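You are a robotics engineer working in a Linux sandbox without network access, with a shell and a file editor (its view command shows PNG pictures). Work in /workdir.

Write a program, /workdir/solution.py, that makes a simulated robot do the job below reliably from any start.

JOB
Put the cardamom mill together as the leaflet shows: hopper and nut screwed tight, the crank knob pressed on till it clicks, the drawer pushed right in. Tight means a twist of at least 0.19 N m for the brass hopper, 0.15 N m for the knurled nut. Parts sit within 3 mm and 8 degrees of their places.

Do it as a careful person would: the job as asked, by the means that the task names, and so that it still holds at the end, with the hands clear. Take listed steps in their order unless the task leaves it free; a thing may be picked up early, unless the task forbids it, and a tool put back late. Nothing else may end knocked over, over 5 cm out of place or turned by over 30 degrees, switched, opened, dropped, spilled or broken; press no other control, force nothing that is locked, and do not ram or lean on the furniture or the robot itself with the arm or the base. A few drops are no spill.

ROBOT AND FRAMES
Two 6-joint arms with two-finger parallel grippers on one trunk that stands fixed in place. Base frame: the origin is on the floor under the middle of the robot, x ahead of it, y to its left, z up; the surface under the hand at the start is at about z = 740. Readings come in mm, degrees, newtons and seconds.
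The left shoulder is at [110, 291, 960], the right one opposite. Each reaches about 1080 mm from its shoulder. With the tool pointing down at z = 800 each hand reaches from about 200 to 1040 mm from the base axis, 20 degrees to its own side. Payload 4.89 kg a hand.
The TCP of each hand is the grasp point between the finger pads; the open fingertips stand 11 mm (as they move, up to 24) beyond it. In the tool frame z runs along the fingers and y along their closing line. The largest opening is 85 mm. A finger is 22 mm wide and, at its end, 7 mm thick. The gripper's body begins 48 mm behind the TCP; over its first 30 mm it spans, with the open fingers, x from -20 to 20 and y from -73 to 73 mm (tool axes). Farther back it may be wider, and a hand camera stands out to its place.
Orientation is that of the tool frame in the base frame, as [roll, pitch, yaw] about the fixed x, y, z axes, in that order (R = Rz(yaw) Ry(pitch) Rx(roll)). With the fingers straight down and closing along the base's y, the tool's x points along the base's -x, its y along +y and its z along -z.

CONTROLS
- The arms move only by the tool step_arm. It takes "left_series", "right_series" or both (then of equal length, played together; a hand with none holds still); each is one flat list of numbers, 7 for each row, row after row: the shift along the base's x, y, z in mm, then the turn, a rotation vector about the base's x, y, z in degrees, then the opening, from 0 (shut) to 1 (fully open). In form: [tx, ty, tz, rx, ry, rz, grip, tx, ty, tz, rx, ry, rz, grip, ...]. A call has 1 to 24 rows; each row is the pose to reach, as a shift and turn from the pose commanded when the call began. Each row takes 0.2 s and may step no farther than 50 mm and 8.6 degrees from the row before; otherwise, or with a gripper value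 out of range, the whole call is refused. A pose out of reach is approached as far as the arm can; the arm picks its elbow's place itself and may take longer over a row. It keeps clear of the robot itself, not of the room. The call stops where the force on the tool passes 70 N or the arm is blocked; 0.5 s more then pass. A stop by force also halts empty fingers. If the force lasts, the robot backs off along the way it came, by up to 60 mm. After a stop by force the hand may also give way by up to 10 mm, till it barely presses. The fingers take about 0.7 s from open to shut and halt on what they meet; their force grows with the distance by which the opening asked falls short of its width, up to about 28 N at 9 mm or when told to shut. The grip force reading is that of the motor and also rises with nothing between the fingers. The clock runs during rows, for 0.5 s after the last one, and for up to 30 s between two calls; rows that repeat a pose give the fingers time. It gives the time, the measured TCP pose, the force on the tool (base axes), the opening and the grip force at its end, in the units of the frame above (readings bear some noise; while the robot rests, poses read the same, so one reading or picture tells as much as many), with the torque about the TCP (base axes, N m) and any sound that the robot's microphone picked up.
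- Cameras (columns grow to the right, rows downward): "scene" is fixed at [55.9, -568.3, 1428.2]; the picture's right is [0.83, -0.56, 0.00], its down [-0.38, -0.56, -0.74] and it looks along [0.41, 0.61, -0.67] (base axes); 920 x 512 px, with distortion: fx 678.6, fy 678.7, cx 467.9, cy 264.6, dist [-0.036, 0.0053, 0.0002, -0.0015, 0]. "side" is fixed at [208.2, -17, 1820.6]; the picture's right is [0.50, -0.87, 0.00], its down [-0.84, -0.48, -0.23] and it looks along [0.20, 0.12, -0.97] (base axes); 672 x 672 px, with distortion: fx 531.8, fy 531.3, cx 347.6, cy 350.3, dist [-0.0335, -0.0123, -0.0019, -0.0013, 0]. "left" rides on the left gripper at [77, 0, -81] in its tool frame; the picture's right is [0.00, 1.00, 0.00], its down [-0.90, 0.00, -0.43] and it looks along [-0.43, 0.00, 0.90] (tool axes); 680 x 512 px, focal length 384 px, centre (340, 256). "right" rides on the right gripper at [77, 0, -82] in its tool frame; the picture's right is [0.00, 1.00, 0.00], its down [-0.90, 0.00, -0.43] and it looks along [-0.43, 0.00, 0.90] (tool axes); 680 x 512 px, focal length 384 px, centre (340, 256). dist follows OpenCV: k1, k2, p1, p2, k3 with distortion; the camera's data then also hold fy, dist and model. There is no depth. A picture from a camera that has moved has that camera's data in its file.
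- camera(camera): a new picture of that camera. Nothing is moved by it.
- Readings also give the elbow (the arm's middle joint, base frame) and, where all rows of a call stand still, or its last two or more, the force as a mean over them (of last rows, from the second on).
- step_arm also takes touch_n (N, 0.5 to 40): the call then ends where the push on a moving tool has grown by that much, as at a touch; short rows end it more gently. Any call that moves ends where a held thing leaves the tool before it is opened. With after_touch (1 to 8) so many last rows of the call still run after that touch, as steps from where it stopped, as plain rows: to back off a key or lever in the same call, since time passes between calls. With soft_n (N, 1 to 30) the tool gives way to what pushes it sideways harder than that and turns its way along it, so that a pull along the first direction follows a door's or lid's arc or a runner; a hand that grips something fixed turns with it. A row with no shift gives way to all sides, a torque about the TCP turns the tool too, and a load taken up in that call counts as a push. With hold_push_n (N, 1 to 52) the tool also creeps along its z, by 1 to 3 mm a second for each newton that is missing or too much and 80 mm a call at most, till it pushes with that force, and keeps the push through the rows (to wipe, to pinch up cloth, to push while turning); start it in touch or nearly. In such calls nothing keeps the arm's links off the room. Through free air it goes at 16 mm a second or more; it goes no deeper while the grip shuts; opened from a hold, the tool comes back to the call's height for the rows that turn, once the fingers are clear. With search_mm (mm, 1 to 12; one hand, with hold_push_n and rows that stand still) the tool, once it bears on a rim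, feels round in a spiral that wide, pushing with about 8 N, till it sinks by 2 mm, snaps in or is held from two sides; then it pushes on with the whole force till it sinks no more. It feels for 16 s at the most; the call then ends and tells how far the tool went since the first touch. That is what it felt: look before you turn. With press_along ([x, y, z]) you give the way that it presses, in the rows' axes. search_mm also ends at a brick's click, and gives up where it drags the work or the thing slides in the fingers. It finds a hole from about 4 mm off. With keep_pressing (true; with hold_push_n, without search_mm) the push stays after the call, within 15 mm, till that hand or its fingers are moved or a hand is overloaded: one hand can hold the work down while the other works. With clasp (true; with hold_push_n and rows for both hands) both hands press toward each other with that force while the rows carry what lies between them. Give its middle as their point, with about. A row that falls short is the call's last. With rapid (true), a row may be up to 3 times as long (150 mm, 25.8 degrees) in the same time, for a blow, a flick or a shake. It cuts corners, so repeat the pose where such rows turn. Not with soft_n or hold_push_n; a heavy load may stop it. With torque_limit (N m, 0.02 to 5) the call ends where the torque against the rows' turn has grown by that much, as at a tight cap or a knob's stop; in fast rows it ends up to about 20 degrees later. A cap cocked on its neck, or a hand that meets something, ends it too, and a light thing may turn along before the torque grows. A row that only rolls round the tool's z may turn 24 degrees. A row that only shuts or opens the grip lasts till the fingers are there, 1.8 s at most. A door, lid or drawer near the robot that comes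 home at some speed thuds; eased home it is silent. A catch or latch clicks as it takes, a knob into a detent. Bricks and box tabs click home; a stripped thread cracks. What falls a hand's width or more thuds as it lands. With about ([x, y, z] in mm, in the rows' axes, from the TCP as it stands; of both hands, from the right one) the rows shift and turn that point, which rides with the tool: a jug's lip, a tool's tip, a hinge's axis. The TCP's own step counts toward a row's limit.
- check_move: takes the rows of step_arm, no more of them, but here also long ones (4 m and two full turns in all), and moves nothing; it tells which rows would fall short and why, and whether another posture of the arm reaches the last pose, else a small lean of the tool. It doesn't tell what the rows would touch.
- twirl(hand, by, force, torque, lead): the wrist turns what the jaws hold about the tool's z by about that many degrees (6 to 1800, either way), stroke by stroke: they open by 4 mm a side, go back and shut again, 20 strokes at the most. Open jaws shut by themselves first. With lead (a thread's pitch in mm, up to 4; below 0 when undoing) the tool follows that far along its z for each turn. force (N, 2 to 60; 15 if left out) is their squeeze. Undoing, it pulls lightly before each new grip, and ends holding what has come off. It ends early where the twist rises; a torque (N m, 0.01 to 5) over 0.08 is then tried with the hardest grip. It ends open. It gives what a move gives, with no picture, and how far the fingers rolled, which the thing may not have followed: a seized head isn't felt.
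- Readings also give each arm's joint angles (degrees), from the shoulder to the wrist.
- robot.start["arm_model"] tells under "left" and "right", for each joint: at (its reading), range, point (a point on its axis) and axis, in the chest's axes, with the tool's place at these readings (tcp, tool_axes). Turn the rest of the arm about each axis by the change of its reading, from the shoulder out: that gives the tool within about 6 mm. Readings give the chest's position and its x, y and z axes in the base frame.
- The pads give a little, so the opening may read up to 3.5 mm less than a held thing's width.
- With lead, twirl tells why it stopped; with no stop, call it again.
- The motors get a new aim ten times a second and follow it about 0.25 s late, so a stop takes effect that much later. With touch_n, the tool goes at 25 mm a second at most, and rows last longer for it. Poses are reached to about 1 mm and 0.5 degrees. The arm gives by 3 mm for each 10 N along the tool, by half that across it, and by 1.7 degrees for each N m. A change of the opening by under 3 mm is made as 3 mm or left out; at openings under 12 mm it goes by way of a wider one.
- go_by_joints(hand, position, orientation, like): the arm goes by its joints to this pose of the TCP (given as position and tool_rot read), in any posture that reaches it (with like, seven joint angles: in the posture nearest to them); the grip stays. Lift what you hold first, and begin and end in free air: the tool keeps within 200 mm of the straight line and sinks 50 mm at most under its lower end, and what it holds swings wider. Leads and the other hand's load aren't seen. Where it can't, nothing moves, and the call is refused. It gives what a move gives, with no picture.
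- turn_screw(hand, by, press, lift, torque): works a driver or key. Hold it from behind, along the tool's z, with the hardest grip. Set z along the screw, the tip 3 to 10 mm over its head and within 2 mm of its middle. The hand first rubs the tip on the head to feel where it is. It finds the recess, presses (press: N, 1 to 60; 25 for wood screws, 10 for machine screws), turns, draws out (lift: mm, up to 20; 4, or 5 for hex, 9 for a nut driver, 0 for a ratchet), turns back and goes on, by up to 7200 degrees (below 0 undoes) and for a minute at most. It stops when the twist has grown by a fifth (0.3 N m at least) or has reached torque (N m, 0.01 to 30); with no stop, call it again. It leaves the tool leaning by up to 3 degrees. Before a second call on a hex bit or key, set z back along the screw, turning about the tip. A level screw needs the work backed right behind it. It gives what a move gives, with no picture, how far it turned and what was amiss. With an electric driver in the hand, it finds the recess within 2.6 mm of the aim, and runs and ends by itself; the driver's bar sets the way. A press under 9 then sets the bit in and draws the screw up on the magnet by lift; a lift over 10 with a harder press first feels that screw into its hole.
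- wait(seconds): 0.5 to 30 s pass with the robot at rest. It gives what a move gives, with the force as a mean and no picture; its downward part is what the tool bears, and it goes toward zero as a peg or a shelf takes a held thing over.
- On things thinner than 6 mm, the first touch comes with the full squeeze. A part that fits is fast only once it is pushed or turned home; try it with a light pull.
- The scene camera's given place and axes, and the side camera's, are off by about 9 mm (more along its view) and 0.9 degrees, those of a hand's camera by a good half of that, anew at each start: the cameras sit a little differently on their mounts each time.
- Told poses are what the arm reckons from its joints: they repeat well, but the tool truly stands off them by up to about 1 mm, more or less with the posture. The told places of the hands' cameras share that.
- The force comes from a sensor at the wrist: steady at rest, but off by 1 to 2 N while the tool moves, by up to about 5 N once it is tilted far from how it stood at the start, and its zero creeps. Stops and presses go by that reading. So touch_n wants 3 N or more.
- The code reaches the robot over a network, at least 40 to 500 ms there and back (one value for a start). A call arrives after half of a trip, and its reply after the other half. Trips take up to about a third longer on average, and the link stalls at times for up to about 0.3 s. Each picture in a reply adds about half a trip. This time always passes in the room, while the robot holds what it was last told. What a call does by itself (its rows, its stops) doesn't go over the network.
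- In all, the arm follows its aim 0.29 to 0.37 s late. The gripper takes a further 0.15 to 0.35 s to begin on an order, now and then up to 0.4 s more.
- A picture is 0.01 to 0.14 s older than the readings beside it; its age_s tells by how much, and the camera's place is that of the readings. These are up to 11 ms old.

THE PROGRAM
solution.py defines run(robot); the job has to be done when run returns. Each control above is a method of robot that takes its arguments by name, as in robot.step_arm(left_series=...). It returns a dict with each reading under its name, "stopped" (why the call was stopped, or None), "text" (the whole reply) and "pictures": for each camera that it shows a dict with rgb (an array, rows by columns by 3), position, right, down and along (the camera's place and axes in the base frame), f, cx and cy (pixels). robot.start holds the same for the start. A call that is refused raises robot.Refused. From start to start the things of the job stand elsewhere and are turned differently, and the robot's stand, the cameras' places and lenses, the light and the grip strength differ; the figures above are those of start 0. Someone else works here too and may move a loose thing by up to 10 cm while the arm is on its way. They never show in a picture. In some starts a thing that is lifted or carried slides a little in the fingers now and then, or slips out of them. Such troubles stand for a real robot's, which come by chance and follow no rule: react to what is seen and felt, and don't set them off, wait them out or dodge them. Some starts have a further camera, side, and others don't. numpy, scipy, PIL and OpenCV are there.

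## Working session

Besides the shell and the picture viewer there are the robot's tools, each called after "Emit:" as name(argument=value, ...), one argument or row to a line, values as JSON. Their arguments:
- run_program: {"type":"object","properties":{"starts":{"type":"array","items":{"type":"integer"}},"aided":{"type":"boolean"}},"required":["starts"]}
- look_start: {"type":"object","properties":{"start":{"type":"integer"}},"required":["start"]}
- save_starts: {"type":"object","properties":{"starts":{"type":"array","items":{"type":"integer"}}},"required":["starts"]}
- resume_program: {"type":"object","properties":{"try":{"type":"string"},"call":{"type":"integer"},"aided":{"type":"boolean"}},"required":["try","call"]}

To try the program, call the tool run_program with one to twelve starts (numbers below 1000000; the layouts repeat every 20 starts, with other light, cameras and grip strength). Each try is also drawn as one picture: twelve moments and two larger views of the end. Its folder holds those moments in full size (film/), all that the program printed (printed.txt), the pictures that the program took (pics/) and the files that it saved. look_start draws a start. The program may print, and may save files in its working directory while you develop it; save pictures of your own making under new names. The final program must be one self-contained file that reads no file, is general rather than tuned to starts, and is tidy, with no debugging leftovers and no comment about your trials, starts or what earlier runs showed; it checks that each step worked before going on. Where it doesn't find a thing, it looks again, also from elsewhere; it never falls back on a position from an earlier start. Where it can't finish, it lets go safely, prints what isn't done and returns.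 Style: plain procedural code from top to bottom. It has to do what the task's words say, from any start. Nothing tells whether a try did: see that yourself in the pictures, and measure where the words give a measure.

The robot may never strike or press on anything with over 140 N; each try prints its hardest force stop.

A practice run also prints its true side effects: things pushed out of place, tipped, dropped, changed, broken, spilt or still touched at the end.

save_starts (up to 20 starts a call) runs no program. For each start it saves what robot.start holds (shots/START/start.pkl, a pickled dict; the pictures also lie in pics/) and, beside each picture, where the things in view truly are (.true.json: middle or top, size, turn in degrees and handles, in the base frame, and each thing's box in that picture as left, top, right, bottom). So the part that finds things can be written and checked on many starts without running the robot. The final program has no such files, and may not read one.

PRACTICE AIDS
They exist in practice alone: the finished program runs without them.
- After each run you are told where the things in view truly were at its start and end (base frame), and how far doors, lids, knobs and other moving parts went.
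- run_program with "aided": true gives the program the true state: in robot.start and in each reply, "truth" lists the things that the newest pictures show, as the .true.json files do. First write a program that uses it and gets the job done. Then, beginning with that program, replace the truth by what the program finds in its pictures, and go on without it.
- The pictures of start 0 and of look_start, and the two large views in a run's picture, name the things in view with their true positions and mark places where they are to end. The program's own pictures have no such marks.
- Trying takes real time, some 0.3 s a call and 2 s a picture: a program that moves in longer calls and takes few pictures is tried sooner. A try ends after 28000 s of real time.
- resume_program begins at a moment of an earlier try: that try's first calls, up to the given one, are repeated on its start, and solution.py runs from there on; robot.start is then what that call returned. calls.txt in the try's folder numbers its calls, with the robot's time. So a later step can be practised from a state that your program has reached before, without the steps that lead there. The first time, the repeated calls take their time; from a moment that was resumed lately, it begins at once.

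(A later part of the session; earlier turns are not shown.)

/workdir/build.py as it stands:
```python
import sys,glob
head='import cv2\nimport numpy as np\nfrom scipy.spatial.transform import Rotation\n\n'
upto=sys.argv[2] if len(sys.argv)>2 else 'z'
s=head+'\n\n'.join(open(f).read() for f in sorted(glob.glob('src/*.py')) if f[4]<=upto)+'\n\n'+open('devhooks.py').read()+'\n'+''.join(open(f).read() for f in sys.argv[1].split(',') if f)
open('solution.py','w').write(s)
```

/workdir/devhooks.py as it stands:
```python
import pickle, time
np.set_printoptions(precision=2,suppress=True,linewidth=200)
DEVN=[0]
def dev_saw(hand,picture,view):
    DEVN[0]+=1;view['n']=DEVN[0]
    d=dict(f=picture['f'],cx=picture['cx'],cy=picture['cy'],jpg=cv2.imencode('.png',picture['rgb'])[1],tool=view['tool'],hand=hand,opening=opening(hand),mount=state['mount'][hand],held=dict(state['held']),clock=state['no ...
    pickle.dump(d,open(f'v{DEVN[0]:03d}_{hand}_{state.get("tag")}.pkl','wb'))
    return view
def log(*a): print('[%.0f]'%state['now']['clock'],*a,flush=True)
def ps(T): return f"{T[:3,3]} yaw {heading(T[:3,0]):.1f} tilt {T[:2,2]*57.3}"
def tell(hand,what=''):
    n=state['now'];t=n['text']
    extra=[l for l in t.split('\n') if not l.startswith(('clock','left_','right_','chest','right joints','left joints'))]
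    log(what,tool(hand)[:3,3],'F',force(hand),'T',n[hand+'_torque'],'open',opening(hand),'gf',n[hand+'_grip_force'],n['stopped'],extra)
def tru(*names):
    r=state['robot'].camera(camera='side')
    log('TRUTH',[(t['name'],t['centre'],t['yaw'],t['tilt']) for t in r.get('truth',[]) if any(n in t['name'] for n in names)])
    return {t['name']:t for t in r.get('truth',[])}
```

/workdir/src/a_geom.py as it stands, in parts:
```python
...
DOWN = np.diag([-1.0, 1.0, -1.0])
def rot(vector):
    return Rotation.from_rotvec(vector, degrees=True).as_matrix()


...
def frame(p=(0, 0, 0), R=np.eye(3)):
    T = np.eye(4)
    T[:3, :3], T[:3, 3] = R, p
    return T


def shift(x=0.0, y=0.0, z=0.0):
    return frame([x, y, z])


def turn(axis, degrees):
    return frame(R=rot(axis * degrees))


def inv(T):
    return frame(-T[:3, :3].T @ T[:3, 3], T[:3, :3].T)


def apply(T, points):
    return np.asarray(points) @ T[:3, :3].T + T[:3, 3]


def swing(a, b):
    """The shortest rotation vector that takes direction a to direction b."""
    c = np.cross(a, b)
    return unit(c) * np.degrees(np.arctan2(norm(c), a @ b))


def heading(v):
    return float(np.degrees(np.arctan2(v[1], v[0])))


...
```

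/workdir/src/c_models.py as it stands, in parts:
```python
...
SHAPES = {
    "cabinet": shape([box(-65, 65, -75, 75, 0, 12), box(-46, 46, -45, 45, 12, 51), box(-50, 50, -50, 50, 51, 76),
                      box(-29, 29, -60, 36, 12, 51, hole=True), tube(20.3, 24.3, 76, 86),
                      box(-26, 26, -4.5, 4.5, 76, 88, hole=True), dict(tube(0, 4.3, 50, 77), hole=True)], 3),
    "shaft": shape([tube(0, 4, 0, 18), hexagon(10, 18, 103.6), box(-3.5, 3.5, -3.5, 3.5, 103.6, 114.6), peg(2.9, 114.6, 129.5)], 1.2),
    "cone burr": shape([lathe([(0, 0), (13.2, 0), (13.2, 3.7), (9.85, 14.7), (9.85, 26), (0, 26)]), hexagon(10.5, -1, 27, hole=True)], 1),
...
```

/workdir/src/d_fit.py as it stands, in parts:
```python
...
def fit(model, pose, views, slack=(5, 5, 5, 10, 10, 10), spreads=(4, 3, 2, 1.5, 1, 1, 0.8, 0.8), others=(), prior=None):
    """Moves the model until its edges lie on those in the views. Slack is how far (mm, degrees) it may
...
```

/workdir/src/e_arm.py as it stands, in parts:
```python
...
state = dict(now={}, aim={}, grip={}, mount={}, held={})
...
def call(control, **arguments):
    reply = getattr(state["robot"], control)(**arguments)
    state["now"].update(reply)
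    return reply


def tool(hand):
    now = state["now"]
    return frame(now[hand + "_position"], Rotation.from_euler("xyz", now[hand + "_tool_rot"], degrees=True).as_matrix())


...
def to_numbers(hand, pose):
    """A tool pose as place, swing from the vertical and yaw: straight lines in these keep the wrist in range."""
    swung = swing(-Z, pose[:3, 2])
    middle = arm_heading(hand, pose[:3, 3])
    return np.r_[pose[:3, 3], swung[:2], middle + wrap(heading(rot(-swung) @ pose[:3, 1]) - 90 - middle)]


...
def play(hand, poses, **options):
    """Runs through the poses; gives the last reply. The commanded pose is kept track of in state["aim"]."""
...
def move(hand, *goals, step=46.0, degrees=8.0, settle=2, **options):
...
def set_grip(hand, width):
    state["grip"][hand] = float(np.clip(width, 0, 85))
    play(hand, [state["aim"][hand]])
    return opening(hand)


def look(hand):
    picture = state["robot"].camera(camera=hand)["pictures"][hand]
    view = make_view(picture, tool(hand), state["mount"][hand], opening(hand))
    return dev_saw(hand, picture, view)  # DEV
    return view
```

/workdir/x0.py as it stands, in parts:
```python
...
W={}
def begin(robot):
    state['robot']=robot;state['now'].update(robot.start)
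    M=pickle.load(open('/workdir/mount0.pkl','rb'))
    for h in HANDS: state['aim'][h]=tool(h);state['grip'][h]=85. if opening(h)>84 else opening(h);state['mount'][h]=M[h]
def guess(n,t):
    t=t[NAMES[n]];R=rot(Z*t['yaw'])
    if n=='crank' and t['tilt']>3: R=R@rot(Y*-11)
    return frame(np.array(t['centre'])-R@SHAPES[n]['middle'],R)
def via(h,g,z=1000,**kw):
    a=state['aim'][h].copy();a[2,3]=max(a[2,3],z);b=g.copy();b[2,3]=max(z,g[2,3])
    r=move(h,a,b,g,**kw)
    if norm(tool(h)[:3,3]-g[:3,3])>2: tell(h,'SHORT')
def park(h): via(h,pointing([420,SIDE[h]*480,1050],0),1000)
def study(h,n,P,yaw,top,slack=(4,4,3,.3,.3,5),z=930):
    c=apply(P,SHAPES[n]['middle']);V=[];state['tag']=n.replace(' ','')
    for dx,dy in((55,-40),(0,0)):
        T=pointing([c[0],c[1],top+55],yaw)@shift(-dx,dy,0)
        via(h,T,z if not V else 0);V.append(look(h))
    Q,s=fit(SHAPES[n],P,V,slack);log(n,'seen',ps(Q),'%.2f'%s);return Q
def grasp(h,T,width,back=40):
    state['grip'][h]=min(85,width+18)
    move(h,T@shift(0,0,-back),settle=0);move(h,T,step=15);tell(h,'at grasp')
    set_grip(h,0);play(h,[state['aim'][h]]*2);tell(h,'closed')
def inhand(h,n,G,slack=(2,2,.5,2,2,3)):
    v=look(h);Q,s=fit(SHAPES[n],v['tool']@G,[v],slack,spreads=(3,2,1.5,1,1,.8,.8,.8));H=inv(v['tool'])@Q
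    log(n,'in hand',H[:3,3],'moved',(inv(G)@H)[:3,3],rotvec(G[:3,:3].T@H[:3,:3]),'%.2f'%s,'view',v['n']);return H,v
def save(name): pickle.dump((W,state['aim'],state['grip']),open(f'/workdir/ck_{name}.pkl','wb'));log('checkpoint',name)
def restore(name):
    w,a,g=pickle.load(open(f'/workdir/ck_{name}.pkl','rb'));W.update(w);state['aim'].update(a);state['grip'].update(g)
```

Emit:
run_program(
  starts=[0],
  aided=true,
)

```text
start 0: the program ran to its end; ended at 43 s after 24 calls; force stops 0; side effects: none; picture: runs/007_start0/film.png
truly, at the start (base frame, mm): mill cabinet middle [482.0, 92.0, 783.0], turned -84.0 degrees; mill shaft middle [515.0, -83.0, 815.0], turned -90.0 degrees; cone burr middle [578.0, -221.0, 753.0], turned -50.0 degrees; ring burr middle [544.0, 286.0, 761.0], turned -132.0 degrees; bearing ring middle [438.0, 275.0, 757.0], turned -95.0 degrees; hopper lid middle [304.0, 429.0, 755.0], turned -54.0 degrees; crank arm middle [368.0, -220.0, 760.0], turned 47.0 degrees; thick washer middle [365.0, -83.0, 760.0], turned -90.0 degrees; mill drawer middle [268.0, 311.0, 767.0], turned 116.0 degrees; brass hopper middle [508.0, 477.0, 769.0], turned -60.0 degrees; knurled nut middle [429.0, -100.0, 757.0], turned 13.0 degrees; crank knob middle [440.0, -167.0, 767.0], turned 90.0 degrees; leaflet middle [721.0, 98.0, 873.0], turned -83.0 degrees; draining board middle [405.0, -125.0, 753.0], turned -90.0 degrees; bamboo board middle [405.0, 335.0, 745.0], turned -90.0 degrees
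truly, at the end (base frame, mm): mill cabinet middle [482.0, 92.0, 783.0], turned -84.0 degrees; mill shaft middle [482.0, 92.0, 861.0], turned -85.0 degrees; cone burr middle [578.0, -221.0, 753.0], turned -50.0 degrees; ring burr middle [544.0, 286.0, 761.0], turned -132.0 degrees; bearing ring middle [438.0, 275.0, 757.0], turned -95.0 degrees; hopper lid middle [304.0, 429.0, 755.0], turned -54.0 degrees; crank arm middle [368.0, -220.0, 760.0], turned 47.0 degrees; thick washer middle [365.0, -83.0, 760.0], turned -90.0 degrees; mill drawer middle [268.0, 311.0, 767.0], turned 116.0 degrees; brass hopper middle [508.0, 477.0, 769.0], turned -60.0 degrees; knurled nut middle [429.0, -100.0, 757.0], turned 13.0 degrees; crank knob middle [440.0, -167.0, 767.0], turned 90.0 degrees; leaflet middle [721.0, 98.0, 873.0], turned -83.0 degrees; draining board middle [405.0, -125.0, 753.0], turned -90.0 degrees; bamboo board middle [405.0, 335.0, 745.0], turned -90.0 degrees
[9] cabinet seen [481.8   92.09 739.25] yaw -84.0 tilt [ 0.05 -0.03] 0.78
[16] shaft seen [514.56 -82.81 749.45] yaw -88.6 tilt [0.12 0.04] 0.57
[21] at grasp [514.9 -82.6 861.4] F [0.7 0.1 0.8] T [0.0, 0.12, 0.0] open 27.9 gf 0.0 None []
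[25] closed [514.9 -82.6 861.5] F [0.8 0.1 0.7] T [0.01, 0.15, 0.0] open 10.0 gf 27.9 None []
[27] lifted [514.8 -82.7 891.4] F [ 0.  -0.6 -0.5] T [0.09, 0.01, -0.02] open 10.0 gf 28.6 None []
[30] shaft in hand [  0.09   0.02 111.96] moved [-0.23 -0.14  0.09] [-0.23 -0.04 -0.34] 0.63 view 5
[30] cab [481.61  92.02 739.27] yaw -84.1 tilt [ 0.12 -0.05] 0.8394484122199593
[33] hover [482.2  91.9 931. ] F [-0.5 -0.1 -0.4] T [0.04, -0.07, 0.01] open 10.0 gf 28.1 None []
[37] down [481.8  91.6 907.4] F [0.9 0.1 1. ] T [-0.01, 0.13, 0.0] open 10.0 gf 27.9 stopped in row 11 (right hand): the force on the tool changed by as much as was asked; the commanded pose now lies on the row's line, as far along as the tool got ["stopped in row 11 (right hand): the force on the tool changed by as much as was asked; the commanded pose now lies on the row's line, as far along as the tool got"]
[37] bottom [-0.23 -0.45 56.17]
[41] TRUTH [('mill cabinet', [482.0, 92.0, 783.0], -84.0, 0), ('mill shaft', [482.0, 92.0, 861.0], -85.0, 0)]
[41] checkpoint shaft
```

```bash
cd /workdir; tail -3 runs/007_start0/calls.txt; cat >> x0.py <<'E'
def refit_shaft(h,v,others=(),slack=(.5,.5,.2,1.5,1.5,3)):
    P,s=fit(SHAPES['shaft'],W['shaft'],[v],slack,spreads=(3,2,1.5,1,1,.8,.8,.8),others=[(SHAPES['cabinet'],W['C']),*others])
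    L=inv(W['C'])@P;log('shaft',ps(L),'tip',apply(L,Z*129.5),'%.2f'%s);W['shaft']=P;return P
def hgt(h,H): return (inv(W['C'])@tool(h)@H)[:3,3]
def upright(P,yaw,z): 
    Q=P@shift(0,0,z);Q[:3,:3]=rot(swing(Z,P[:3,2]))@rot(Z*yaw)@DOWN;return Q
def above(H,axis,z,yaw):
    p=axis[:3,3]+axis[:3,2]*(z+W['C'][2,3]-axis[2,3]);return frame(p,rot(Z*yaw))@inv(H)
E
cat > x2.py <<'E'
def run(robot):
    begin(robot);restore('shaft');T=W['T'];C=W['C'];h='right';W['shaft']=C@shift(0,0,56)
    P=study(h,'cone burr',guess('cone burr',T),0,770,z=1000)
    G=upright(P,heading(P[:3,0])+90-60,38.6);grasp(h,G,20);H=inv(tool(h))@P
    move(h,shift(0,0,30)@G,step=10)
    yaw=heading(C[:3,0])+60
    via(h,above(H,W['shaft'],200,yaw),1000)
    H,v=inhand(h,'cone burr',H);S=refit_shaft(h,v,[(SHAPES['cone burr'],v['tool']@H)])
    yaw=heading(S[:3,0])+60
    move(h,above(H,S,188,yaw),step=10);tell(h,'hover');look(h)
    move(h,above(H,S,103,yaw),step=3,touch_n=4);tell(h,'down');log(hgt(h,H));look(h)
    set_grip(h,45);tell(h,'opened');move(h,shift(0,0,90)@state['aim'][h]);v=look(h)
    tru('shaft','cabinet','cone');park(h)
    save('cone')
    h='left'
    P=study(h,'ring burr',guess('ring burr',T),-42,772,z=1000)
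    G=upright(P,heading(P[:3,0])+180,22-10+22);grasp(h,G,39);H=inv(tool(h))@P
    move(h,shift(0,0,30)@G,step=10)
    yaw=heading(C[:3,0])+180
    C=W['C']
    via(h,above(H,W['shaft'],200,yaw-360),1000)
    H,v=inhand(h,'ring burr',H);S=refit_shaft(h,v,[(SHAPES['ring burr'],v['tool']@H)])
    C,s=fit(SHAPES['cabinet'],C,[v],(2,2,.1,.1,.1,1),others=[(SHAPES['ring burr'],v['tool']@H),(SHAPES['shaft'],S)]);log('cab',ps(C),s)
    move(h,above(H,C,188,yaw),step=10)
    move(h,above(H,C,107,yaw),step=3,touch_n=4);tell(h,'down');log(hgt(h,H));look(h)
    set_grip(h,60);tell(h,'opened');move(h,shift(0,0,90)@state['aim'][h]);v=look(h)
    tru('shaft','cabinet','burr')
    save('ring')
E
python3 build.py x0.py,x2.py
```

```text
22 41.4 s step_arm
23 41.9 s camera
24 42.6 s camera
```

Emit:
resume_program(
  try="007_start0",
  call=24,
  aided=true,
)

```text
start 0: the program ran to its end; ended at 131 s after 41 calls; force stops 0; side effects: none; picture: runs/008_start0/film.png
truly, at the start (base frame, mm): mill cabinet middle [482.0, 92.0, 783.0], turned -84.0 degrees; mill shaft middle [515.0, -83.0, 815.0], turned -90.0 degrees; cone burr middle [578.0, -221.0, 753.0], turned -50.0 degrees; ring burr middle [544.0, 286.0, 761.0], turned -132.0 degrees; bearing ring middle [438.0, 275.0, 757.0], turned -95.0 degrees; hopper lid middle [304.0, 429.0, 755.0], turned -54.0 degrees; crank arm middle [368.0, -220.0, 760.0], turned 47.0 degrees; thick washer middle [365.0, -83.0, 760.0], turned -90.0 degrees; mill drawer middle [268.0, 311.0, 767.0], turned 116.0 degrees; brass hopper middle [508.0, 477.0, 769.0], turned -60.0 degrees; knurled nut middle [429.0, -100.0, 757.0], turned 13.0 degrees; crank knob middle [440.0, -167.0, 767.0], turned 90.0 degrees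; leaflet middle [721.0, 98.0, 873.0], turned -83.0 degrees; draining board middle [405.0, -125.0, 753.0], turned -90.0 degrees; bamboo board middle [405.0, 335.0, 745.0], turned -90.0 degrees
truly, at the end (base frame, mm): mill cabinet middle [482.0, 92.0, 783.0], turned -84.0 degrees; mill shaft middle [482.0, 92.0, 861.0], turned -85.0 degrees; cone burr middle [482.0, 92.0, 829.0], turned -24.0 degrees; ring burr middle [482.0, 92.0, 827.0], turned 96.0 degrees; bearing ring middle [438.0, 275.0, 757.0], turned -95.0 degrees; hopper lid middle [304.0, 429.0, 755.0], turned -54.0 degrees; crank arm middle [368.0, -220.0, 760.0], turned 47.0 degrees; thick washer middle [365.0, -83.0, 760.0], turned -90.0 degrees; mill drawer middle [268.0, 311.0, 767.0], turned 116.0 degrees; brass hopper middle [508.0, 477.0, 769.0], turned -60.0 degrees; knurled nut middle [429.0, -100.0, 757.0], turned 13.0 degrees; crank knob middle [440.0, -167.0, 767.0], turned 90.0 degrees; leaflet middle [721.0, 98.0, 873.0], turned -83.0 degrees; draining board middle [405.0, -125.0, 753.0], turned -90.0 degrees; bamboo board middle [405.0, 335.0, 745.0], turned -90.0 degrees
[50] cone burr seen [ 577.63 -220.59  739.35] yaw -50.1 tilt [ 0.07 -0.06] 0.54
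[55] at grasp [ 577.4 -220.6  778. ] F [-0.3  0.3  0.1] T [-0.04, -0.03, 0.0] open 37.2 gf 0.0 None []
[58] closed [ 577.4 -220.6  778.1] F [-0.8 -0.4 -0.2] T [0.05, -0.08, 0.01] open 17.6 gf 27.9 None []
[65] cone burr in hand [-0.69  0.27 38.65] moved [0.44 0.31 0.11] [ 0.25 -0.05  0.09] 0.53 view 3
[65] shaft [-0.21 -0.6  56.01] yaw 0.0 tilt [0.16 0.29] tip [  0.14   0.07 185.51] 0.61
[67] hover [482.2  91.6 965.8] F [ 0.3 -0.8  0. ] T [0.12, 0.05, 0.01] open 17.6 gf 27.6 None []
[76] down [481.1  92.5 881. ] F [ 0.4  0.  -0.2] T [0.0, 0.05, 0.02] open 17.6 gf 28.1 None []
[76] [ -0.47  -0.05 103.1 ]
[79] opened [481.2  92.5 881.1] F [0.4 0.1 0.4] T [-0.01, 0.08, 0.01] open 44.9 gf 0.0 None []
[81] TRUTH [('mill cabinet', [482.0, 92.0, 783.0], -84.0, 0), ('mill shaft', [482.0, 92.0, 861.0], -85.0, 0), ('cone burr', [482.0, 92.0, 829.0], -24.0, 0)]
[87] checkpoint cone
[94] ring burr seen [544.1  286.15 749.86] yaw -131.6 tilt [-0.33  0.06] 0.70
[101] at grasp [544.5 286.  784.2] F [-0.5 -0.1  0. ] T [0.03, -0.07, 0.01] open 57.2 gf 0.3 None []
[105] closed [544.2 286.4 784.2] F [ 0.  -0.5 -0.1] T [0.08, 0.0, -0.01] open 38.7 gf 28.0 None []
[114] ring burr in hand [-0.12  0.3  34.56] moved [-0.49 -0.33 -0.21] [-0.65  0.65  0.41] 0.59 view 9
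[114] shaft [-0.79  0.55 56.02] yaw -0.8 tilt [0.65 0.01] tip [  0.68   0.57 185.51] 0.61
[114] cab [482.73  91.8  739.3 ] yaw -84.1 tilt [0.05 0.04] 0.7989904886528698
[125] down [482.8  91.9 880.8] F [-0.3  0.  -0.7] T [-0.01, -0.05, 0.01] open 38.7 gf 27.7 None []
[125] [ -0.07   0.89 107.  ]
[128] opened [482.8  91.9 880.9] F [-0.5 -0.2 -0.3] T [0.03, -0.08, 0.01] open 60.1 gf 0.0 None []
[130] TRUTH [('mill cabinet', [482.0, 92.0, 783.0], -84.0, 0), ('mill shaft', [482.0, 92.0, 861.0], -85.0, 0), ('cone burr', [482.0, 92.0, 829.0], -24.0, 0), ('ring burr', [482.0, 92.0, 827.0], 96.0, 0)]
[130] checkpoint ring
```

```bash
cd /workdir; tail -1 runs/008_start0/calls.txt; cat > x3.py <<'E'
def run(robot):
    begin(robot);restore('ring');T=W['T'];C=W['C'];h='left'
    P=study(h,'hopper',guess('hopper',T),0,798,z=1000)
    G=upright(P,0,63.5);grasp(h,G,57);H=inv(tool(h))@P
    move(h,shift(0,0,30)@G,step=10);tell(h,'lifted')
    yaw=heading(P[:3,0])+60
    via(h,above(H,W['shaft'],200,yaw),1020)
    H,v=inhand(h,'hopper',H)
    C,s=fit(SHAPES['cabinet'],C,[v],(2,2,.1,.1,.1,1),others=[(SHAPES['hopper'],v['tool']@H),(SHAPES['shaft'],W['shaft'])]);log('cab',ps(C),s);W['C']=C
    move(h,above(H,C,104,yaw),step=15)
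    move(h,above(H,C,74,yaw),step=2,touch_n=4);tell(h,'down');log(hgt(h,H));look(h)
    W['H']=H;save('hopper_on')
    for k in range(3):
        a=state['aim'][h]
        play(h,[a@turn(Z,15*i) for i in range(1,5)],hold_push_n=5,torque_limit=0.15);tell(h,'turned');log(hgt(h,H),to_numbers(h,tool(h))[5])
    look(h)
    r=call('twirl',hand=h,by=360,force=30,torque=0.25,lead=2);tell(h,'twirl');log(hgt(h,H),to_numbers(h,tool(h))[5]);look(h)
    tru('shaft','cabinet','burr','brass')
E
python3 build.py x0.py,x3.py
```

```text
65 130.8 s camera
```

Emit:
resume_program(
  try="008_start0",
  call=65,
  aided=true,
)

```text
start 0: the program ran to its end; ended at 200 s after 21 calls; force stops 0; side effects: none; picture: runs/009_start0/film.png
truly, at the start (base frame, mm): mill cabinet middle [482.0, 92.0, 783.0], turned -84.0 degrees; mill shaft middle [515.0, -83.0, 815.0], turned -90.0 degrees; cone burr middle [578.0, -221.0, 753.0], turned -50.0 degrees; ring burr middle [544.0, 286.0, 761.0], turned -132.0 degrees; bearing ring middle [438.0, 275.0, 757.0], turned -95.0 degrees; hopper lid middle [304.0, 429.0, 755.0], turned -54.0 degrees; crank arm middle [368.0, -220.0, 760.0], turned 47.0 degrees; thick washer middle [365.0, -83.0, 760.0], turned -90.0 degrees; mill drawer middle [268.0, 311.0, 767.0], turned 116.0 degrees; brass hopper middle [508.0, 477.0, 769.0], turned -60.0 degrees; knurled nut middle [429.0, -100.0, 757.0], turned 13.0 degrees; crank knob middle [440.0, -167.0, 767.0], turned 90.0 degrees; leaflet middle [721.0, 98.0, 873.0], turned -83.0 degrees; draining board middle [405.0, -125.0, 753.0], turned -90.0 degrees; bamboo board middle [405.0, 335.0, 745.0], turned -90.0 degrees
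truly, at the end (base frame, mm): mill cabinet middle [483.0, 92.0, 783.0], turned -84.0 degrees; mill shaft middle [482.0, 92.0, 861.0], turned -85.0 degrees; cone burr middle [482.0, 92.0, 829.0], turned -24.0 degrees; ring burr middle [483.0, 92.0, 827.0], turned 96.0 degrees; bearing ring middle [438.0, 275.0, 757.0], turned -95.0 degrees; hopper lid middle [304.0, 429.0, 755.0], turned -54.0 degrees; crank arm middle [368.0, -220.0, 760.0], turned 47.0 degrees; thick washer middle [365.0, -83.0, 760.0], turned -90.0 degrees; mill drawer middle [268.0, 311.0, 767.0], turned 116.0 degrees; brass hopper middle [483.0, 92.0, 847.0], turned -175.0 degrees; knurled nut middle [429.0, -100.0, 757.0], turned 13.0 degrees; crank knob middle [440.0, -167.0, 767.0], turned 90.0 degrees; leaflet middle [721.0, 98.0, 873.0], turned -83.0 degrees; draining board middle [405.0, -125.0, 753.0], turned -90.0 degrees; bamboo board middle [405.0, 335.0, 745.0], turned -90.0 degrees
[139] hopper seen [508.21 477.45 739.8 ] yaw -61.1 tilt [-0.05 -0.18] 0.66
[144] at grasp [508.4 477.1 803.3] F [-0.3 -0.2 -0.1] T [0.02, -0.03, 0.01] open 74.8 gf 0.0 None []
[148] closed [508.4 477.2 803.5] F [-0.3 -0.5 -0.4] T [0.09, -0.01, 0.01] open 56.8 gf 28.3 None []
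[150] lifted [507.7 476.9 833.4] F [-0.2 -0.4 -2.5] T [0.05, -0.02, -0.02] open 56.8 gf 27.7 None []
[155] hopper in hand [ 0.02  0.14 63.62] moved [0.28 0.3  0.08] [ 0.61 -0.56  0.03] 0.51 view 3
[155] cab [482.79  91.92 739.24] yaw -84.1 tilt [0.08 0.03] 0.7986414657878942
[161] down [482.9  92.6 889.3] F [-0.6 -0.7 -2.8] T [0.04, -0.15, 0.0] open 56.8 gf 27.4 stopped in row 11 (left hand): the force on the tool changed by as much as was asked; the commanded pose now lies on the row's line, as far along as the tool got ["stopped in row 11 (left hand): the force on the tool changed by as much as was asked; the commanded pose now lies on the row's line, as far along as the tool got"]
[161] [-0.34 -0.33 86.44]
[161] checkpoint hopper_on
[164] turned [483.3  92.2 888.8] F [-3.9 -2.7  1.3] T [0.24, -0.06, 0.06] open 56.8 gf 27.3 None []
[164] [-0.29 -0.26 85.94] -0.19947639630650826
[166] turned [483.1  91.8 888.4] F [-3.8 -2.2  1.2] T [0.18, -0.26, 0.03] open 56.8 gf 27.4 None []
[166] [ 0.25  0.   85.54] -60.3
[168] turned [482.6  91.7 887.9] F [-3.3 -0.7  1.1] T [-0.19, -0.13, 0.03] open 56.8 gf 26.7 None []
[168] [ 0.2  -0.54 85.04] -120.10026180005238
[198] twirl [482.1  91.3 885.2] F [-0.1 -0.1 -0.6] T [0.01, 0.0, 0.0] open 71.2 gf 0.0 None ['fingers rolled: 360.0', 'strokes: 3']
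[198] [ 0.42 -1.25 82.34] -120.00043633519283
[198] TRUTH [('mill cabinet', [483.0, 92.0, 783.0], -84.0, 0), ('mill shaft', [482.0, 92.0, 861.0], -85.0, 0), ('cone burr', [482.0, 92.0, 829.0], -24.0, 0), ('ring burr', [483.0, 92.0, 827.0], 96.0, 0), ('brass hopper', [483.0, 92.0, 847.0], -175.0, 0)]
```

```bash
cd /workdir && ls -la . src runs
```

```text
.:
total 148
drwxr-xr-x  8 agent agent  4096 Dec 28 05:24 .
drwxr-xr-x 22 root  root   4096 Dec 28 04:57 ..
-rw-r--r--  1 agent agent   370 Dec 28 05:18 build.py
-rw-r--r--  1 agent agent  2761 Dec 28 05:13 cal.py
-rw-r--r--  1 agent agent  2800 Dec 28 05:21 ck_cone.pkl
-rw-r--r--  1 agent agent  2964 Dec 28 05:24 ck_hopper_on.pkl
-rw-r--r--  1 agent agent  2800 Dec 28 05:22 ck_ring.pkl
-rw-r--r--  1 agent agent  2598 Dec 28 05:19 ck_shaft.pkl
-rw-r--r--  1 agent agent  3599 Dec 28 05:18 dev.py
-rw-r--r--  1 agent agent  1199 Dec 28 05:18 devhooks.py
-rw-r--r--  1 agent agent  3593 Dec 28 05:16 dims.py
-rw-r--r--  1 agent agent  1383 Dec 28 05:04 geo.py
-rw-r--r--  1 agent agent  1420 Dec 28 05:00 lib0.py
-rw-r--r--  1 agent agent  2997 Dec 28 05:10 m0.py
-rw-r--r--  1 agent agent   704 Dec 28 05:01 mont.py
-rw-r--r--  1 agent agent   457 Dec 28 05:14 mount0.pkl
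-rw-r--r--  1 agent agent   285 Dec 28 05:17 o0.txt
drwxr-xr-x  2 agent agent  4096 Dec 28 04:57 pics
drwxr-xr-x 10 agent agent  4096 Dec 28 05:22 runs
drwxr-xr-x 22 agent agent  4096 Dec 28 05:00 shots
-rw-r--r--  1 agent agent 27520 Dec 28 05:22 solution.py
drwxr-xr-x  2 agent agent  4096 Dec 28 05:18 src
drwxr-xr-x  3 agent agent  4096 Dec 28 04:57 start0
-rw-r--r--  1 agent agent  1398 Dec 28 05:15 t1.py
-rw-r--r--  1 agent agent   687 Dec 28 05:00 tru.py
drwxr-xr-x  2 agent agent  4096 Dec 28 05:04 v
-rw-r--r--  1 agent agent  2559 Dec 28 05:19 x0.py
-rw-r--r--  1 agent agent   943 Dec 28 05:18 x1.py
-rw-r--r--  1 agent agent  1518 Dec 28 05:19 x2.py
-rw-r--r--  1 agent agent  1014 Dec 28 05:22 x3.py

runs:
total 40
drwxr-xr-x 10 agent agent 4096 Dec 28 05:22 .
drwxr-xr-x  8 agent agent 4096 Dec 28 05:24 ..
drwxr-xr-x  4 agent agent 4096 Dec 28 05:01 002_start0
drwxr-xr-x  4 agent agent 4096 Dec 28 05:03 003_start0
drwxr-xr-x  4 agent agent 4096 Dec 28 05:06 004_start0
drwxr-xr-x  4 agent agent 4096 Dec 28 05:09 005_start0
drwxr-xr-x  4 agent agent 4096 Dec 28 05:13 006_start0
drwxr-xr-x  4 agent agent 4096 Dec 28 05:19 007_start0
drwxr-xr-x  4 agent agent 4096 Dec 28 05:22 008_start0
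drwxr-xr-x  4 agent agent 4096 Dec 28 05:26 009_start0

src:
total 40
drwxr-xr-x 2 agent agent 4096 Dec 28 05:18 .
drwxr-xr-x 8 agent agent 4096 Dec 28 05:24 ..
-rw-r--r-- 1 agent agent 1241 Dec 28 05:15 a_geom.py
-rw-r--r-- 1 agent agent 6440 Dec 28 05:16 b_shape.py
-rw-r--r-- 1 agent agent 2177 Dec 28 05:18 c_models.py
-rw-r--r-- 1 agent agent 6191 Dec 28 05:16 d_fit.py
-rw-r--r-- 1 agent agent 3498 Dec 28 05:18 e_arm.py
-rw-r--r-- 1 agent agent 3112 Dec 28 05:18 f_cal.py
```

```bash
cd /workdir && cat src/a_geom.py src/b_shape.py src/c_models.py
```

```text
# ---------------------------------------------------------------- geometry

X, Y, Z = np.eye(3)
DOWN = np.diag([-1.0, 1.0, -1.0])


def rot(vector):
    return Rotation.from_rotvec(vector, degrees=True).as_matrix()


def rotvec(R):
    return Rotation.from_matrix(R).as_rotvec(degrees=True)


def norm(v):
    return np.linalg.norm(v, axis=-1)


def unit(v):
    v = np.asarray(v, float)
    return v / np.maximum(norm(v), 1e-9)[..., None]


def frame(p=(0, 0, 0), R=np.eye(3)):
    T = np.eye(4)
    T[:3, :3], T[:3, 3] = R, p
    return T


def shift(x=0.0, y=0.0, z=0.0):
    return frame([x, y, z])


def turn(axis, degrees):
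    return frame(R=rot(axis * degrees))


def inv(T):
    return frame(-T[:3, :3].T @ T[:3, 3], T[:3, :3].T)


def apply(T, points):
    return np.asarray(points) @ T[:3, :3].T + T[:3, 3]


def swing(a, b):
    """The shortest rotation vector that takes direction a to direction b."""
    c = np.cross(a, b)
    return unit(c) * np.degrees(np.arctan2(norm(c), a @ b))


def heading(v):
    return float(np.degrees(np.arctan2(v[1], v[0])))


def wrap(degrees, period=360.0):
    return (degrees + period / 2) % period - period / 2


def tilt(T):
    return float(np.degrees(np.arccos(np.clip(T[2, 2], -1, 1))))
# ---------------------------------------------------------------- shapes

def lathe(profile, place=np.eye(4)):
    """A solid of revolution from a closed, anticlockwise (radius, height) outline."""
    profile = np.array(profile, float)
    low = profile[:, 1].min() - 1
    cells = np.round((profile - [0, low]) * 10).astype(np.int32)
    section = np.zeros((cells[:, 1].max() + 11, cells[:, 0].max() + 11), np.uint8)
    cv2.fillPoly(section, [cells], 1)
    both = np.hstack([section[:, ::-1], section])
    depth = cv2.distanceTransform(both, cv2.DIST_L2, 3) - cv2.distanceTransform(1 - both, cv2.DIST_L2, 3)
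    return dict(profile=profile, low=low, depth=depth[:, section.shape[1]:] / 10, place=place, hole=False)


def prism(outline, low, high, hole=False):
    """An upright solid, or a hole, from a convex, anticlockwise (x, y) outline."""
    return dict(outline=np.array(outline, float), low=low, high=high, hole=hole)


def box(x0, x1, y0, y1, z0, z1, hole=False):
    return prism([(x0, y0), (x1, y0), (x1, y1), (x0, y1)], z0, z1, hole)


def hexagon(flats, low, high, hole=False):
    angles = np.radians(np.arange(30, 390, 60))
    return prism(np.c_[np.cos(angles), np.sin(angles)] * flats / np.sqrt(3), low, high, hole)


def depth_in(solids, points):
    """About how far each point lies inside the solids; below 0 outside."""
    total = np.full(len(points), -9.0)
    for s in solids:
        if "profile" in s:
            p = apply(inv(s["place"]), points)
            rows, columns = s["depth"].shape
            i = np.clip(np.round((p[:, 2] - s["low"]) * 10), 0, rows - 1).astype(int)
            j = np.clip(np.round(np.hypot(p[:, 0], p[:, 1]) * 10), 0, columns - 1).astype(int)
            d = s["depth"][i, j]
        else:
            inward = unit(np.roll(s["outline"], -1, 0) - s["outline"]) @ [[0, 1], [-1, 0]]
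            d = (inward @ points[:, :2].T - (inward * s["outline"]).sum(1)[:, None]).min(0)
            d = np.minimum(d, np.minimum(points[:, 2] - s["low"], s["high"] - points[:, 2]))
        total = np.minimum(total, -d) if s["hole"] else np.maximum(total, d)
    return total


def stations(a, b, gap):
    n = max(1, round(norm(b - a) / gap))
    return a + (b - a) * ((np.arange(n) + 0.5) / n)[:, None]


def shape(solids, gap=1.5):
    """Points along the sharp edges of the solids, and along their round sides for the outline."""
    curves, sides, rounds = [], [], [np.zeros((0, 12))]
    for s in solids:
        if "profile" in s:
            outline, R = s["profile"], s["place"][:3, :3]
            for before, (r, z), after in zip(np.roll(outline, 1, 0), outline, np.roll(outline, -1, 0)):
                came, way = unit((r, z) - before), unit(after - (r, z))
                a = np.linspace(0, 2 * np.pi, max(12, int(6.3 * r / gap)), endpoint=False)
                ring = np.c_[np.cos(a), np.sin(a), 0 * a]
                circle = apply(s["place"], ring * r + Z * z), np.cross(Z, ring) @ R.T
                if r > 0 and came @ way < 0.75:
                    curves.append(circle)
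                elif r > 0 and came[0] * way[1] > came[1] * way[0]:
                    rounds.append(np.hstack([*circle, *((ring * d[1] - Z * d[0]) @ R.T for d in (came, way))]))
                if way[1] > 0.3:
                    sides += [[*apply(s["place"], Z * h), *R[:, 2], radius, *way]
                              for radius, h in stations(np.array([r, z]), after, gap)]
        else:
            low, high = (np.c_[s["outline"], np.full(len(s["outline"]), z)] for z in (s["low"], s["high"]))
            for a, b in [*zip(low, np.roll(low, 1, 0)), *zip(high, np.roll(high, 1, 0)), *zip(low, high)]:
                points = stations(a, b, gap)
                curves.append((points, np.tile(unit(b - a), (len(points), 1))))
    points, tangents = (np.vstack(part) for part in zip(*curves))
    curve = np.concatenate([[k] * len(c[0]) for k, c in enumerate(curves)])  # DEV
    u = unit(np.cross(tangents, [0.31, 0.52, 0.79]))
    v = np.cross(tangents, u)
    filled = sum((depth_in(solids, points + 0.7 * (np.cos(a) * u + np.sin(a) * v)) > 0).astype(int)
                 for a in np.linspace(0, 2 * np.pi, 24, endpoint=False))
    sharp = (abs(filled - 12) > 1) & (filled > 2) & (filled < 21)
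    rounds = np.vstack(rounds)
    corners = np.vstack([points[sharp], rounds[:, :3]])
    low, high = corners.min(0), corners.max(0)
    return dict(solids=solids, points=points[sharp], tangents=tangents[sharp], sides=np.reshape(sides, (-1, 9)),
                curve=curve[sharp],  # DEV
                rounds=rounds, corners=corners, middle=(low + high) / 2, reach=norm(high - low) / 2)


def outline_points(model, eye):
    """Edge and outline points, with their tangents, for an eye in the model's own frame."""
    centre, axis, (radius, outward, upward) = model["sides"][:, :3], model["sides"][:, 3:6], model["sides"][:, 6:].T
    along = ((eye - centre) * axis).sum(1)
    across = eye - centre - axis * along[:, None]
    cosine = (radius + outward / upward * along) / np.maximum(norm(across), 1e-6)
    ok = abs(cosine) < 0.95
    sine = np.sqrt(1 - np.minimum(cosine ** 2, 1))
    rounds = model["rounds"]
    rim = ((eye - rounds[:, :3]) * rounds[:, 6:9]).sum(1) * ((eye - rounds[:, :3]) * rounds[:, 9:]).sum(1) < 0
    points, tangents = [model["points"], rounds[rim, :3]], [model["tangents"], rounds[rim, 3:6]]
    for sign in (1, -1):
        out = unit(across) * cosine[:, None] + sign * np.cross(axis, unit(across)) * sine[:, None]
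        points.append((centre + out * radius[:, None])[ok])
        tangents.append((out * outward[:, None] + axis * upward[:, None])[ok])
    return np.vstack(points), np.vstack(tangents)


def hidden(model, pose, points, eye):
    """Which points the model, standing at pose, hides from the eye."""
    points, eye = apply(inv(pose), points), apply(inv(pose), eye)
    way = unit(eye - points)
    nearest = ((model["middle"] - points) * way).sum(1)
    near = norm(points + way * nearest[:, None] - model["middle"]) < model["reach"]
    start = np.maximum(nearest - model["reach"], 0.6)[near]
    steps = start[:, None] + np.linspace(0, 1, 36) ** 1.4 * (nearest[near] + model["reach"] - start)[:, None]
    probes = points[near, None] + way[near, None] * steps[..., None]
    result = np.zeros(len(points), bool)
    result[near] = (depth_in(model["solids"], probes.reshape(-1, 3)) > 0.22).reshape(steps.shape).any(1)
    return result
def tube(inner, outer, low, high, place=np.eye(4)):
    return lathe([(inner, low), (outer, low), (outer, high), (inner, high)], place)


def peg(radius, low, high, place=np.eye(4)):
    return lathe([(0, low), (radius, low), (radius, high - 0.8), (radius - 0.8, high), (0, high)], place)


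SHAPES = {
    "cabinet": shape([box(-65, 65, -75, 75, 0, 12), box(-46, 46, -45, 45, 12, 51), box(-50, 50, -50, 50, 51, 76),
                      box(-29, 29, -60, 36, 12, 51, hole=True), tube(20.3, 24.3, 76, 86),
                      box(-26, 26, -4.5, 4.5, 76, 88, hole=True), dict(tube(0, 4.3, 50, 77), hole=True)], 3),
    "shaft": shape([tube(0, 4, 0, 18), hexagon(10, 18, 103.6), box(-3.5, 3.5, -3.5, 3.5, 103.6, 114.6), peg(2.9, 114.6, 129.5)], 1.2),
    "cone burr": shape([lathe([(0, 0), (13.2, 0), (13.2, 3.7), (9.85, 14.7), (9.85, 26), (0, 26)]), hexagon(10.5, -1, 27, hole=True)], 1),
    "ring burr": shape([tube(14.5, 19.4, 0, 22), box(18, 23.8, -3, 3, 0, 22), box(-23.8, -18, -3, 3, 0, 22)]),
    "hopper": shape([lathe([(24.5, 0), (28.9, 0), (28.9, 20), (28.4, 22), (28.4, 58), (25.4, 58), (25.4, 26.2), (16.5, 26.2), (16.5, 22), (24.5, 22)])], 2),
    "bearing ring": shape([lathe([(21, 0), (24.5, 0), (24.5, 6.2), (28.5, 6.2), (28.5, 14), (21, 14)]), tube(6.25, 10, 0, 14),
                           box(9, 23, -3, 3, 4.5, 14), box(-23, -9, -3, 3, 4.5, 14)], 2),
    "lid": shape([lathe([(6.5, 0), (28.4, 0), (28.4, 10), (7.7, 10), (6.5, 8.8)])], 2),
    "crank": shape([box(-9.9, 9.9, -9.9, 9.9, 0, 11.8), box(9.9, 77.8, -6.7, 6.7, 0.3, 5.7), peg(3.5, 5.7, 23.5, shift(70)),
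                    box(-3.7, 3.7, -3.7, 3.7, -1, 13, hole=True)]),
    "washer": shape([tube(3.8, 10.9, 0, 4)], 1),
    "nut": shape([lathe([(3.4, 0), (9, 0), (9, 5), (12.8, 5), (12.8, 15), (4, 15), (3.4, 14.4)])], 1),
    "knob": shape([lathe([(3.5, 0), (11.2, 0), (11.2, 19), (14, 24.3), (14, 29.7), (12.8, 32), (10, 34), (0, 34), (0, 20), (3.5, 20)])], 1.2),
    "drawer": shape([box(-28, 28, -40, 40, 0, 35), box(-24, 24, -36.2, 36.2, 4, 36, hole=True),
                     lathe([(0, 0), (5, 0), (5, 9.2), (7.8, 9.2), (7.8, 18), (0, 18)], shift(0, -40, 20) @ turn(X, 90))], 2.5),
}
```

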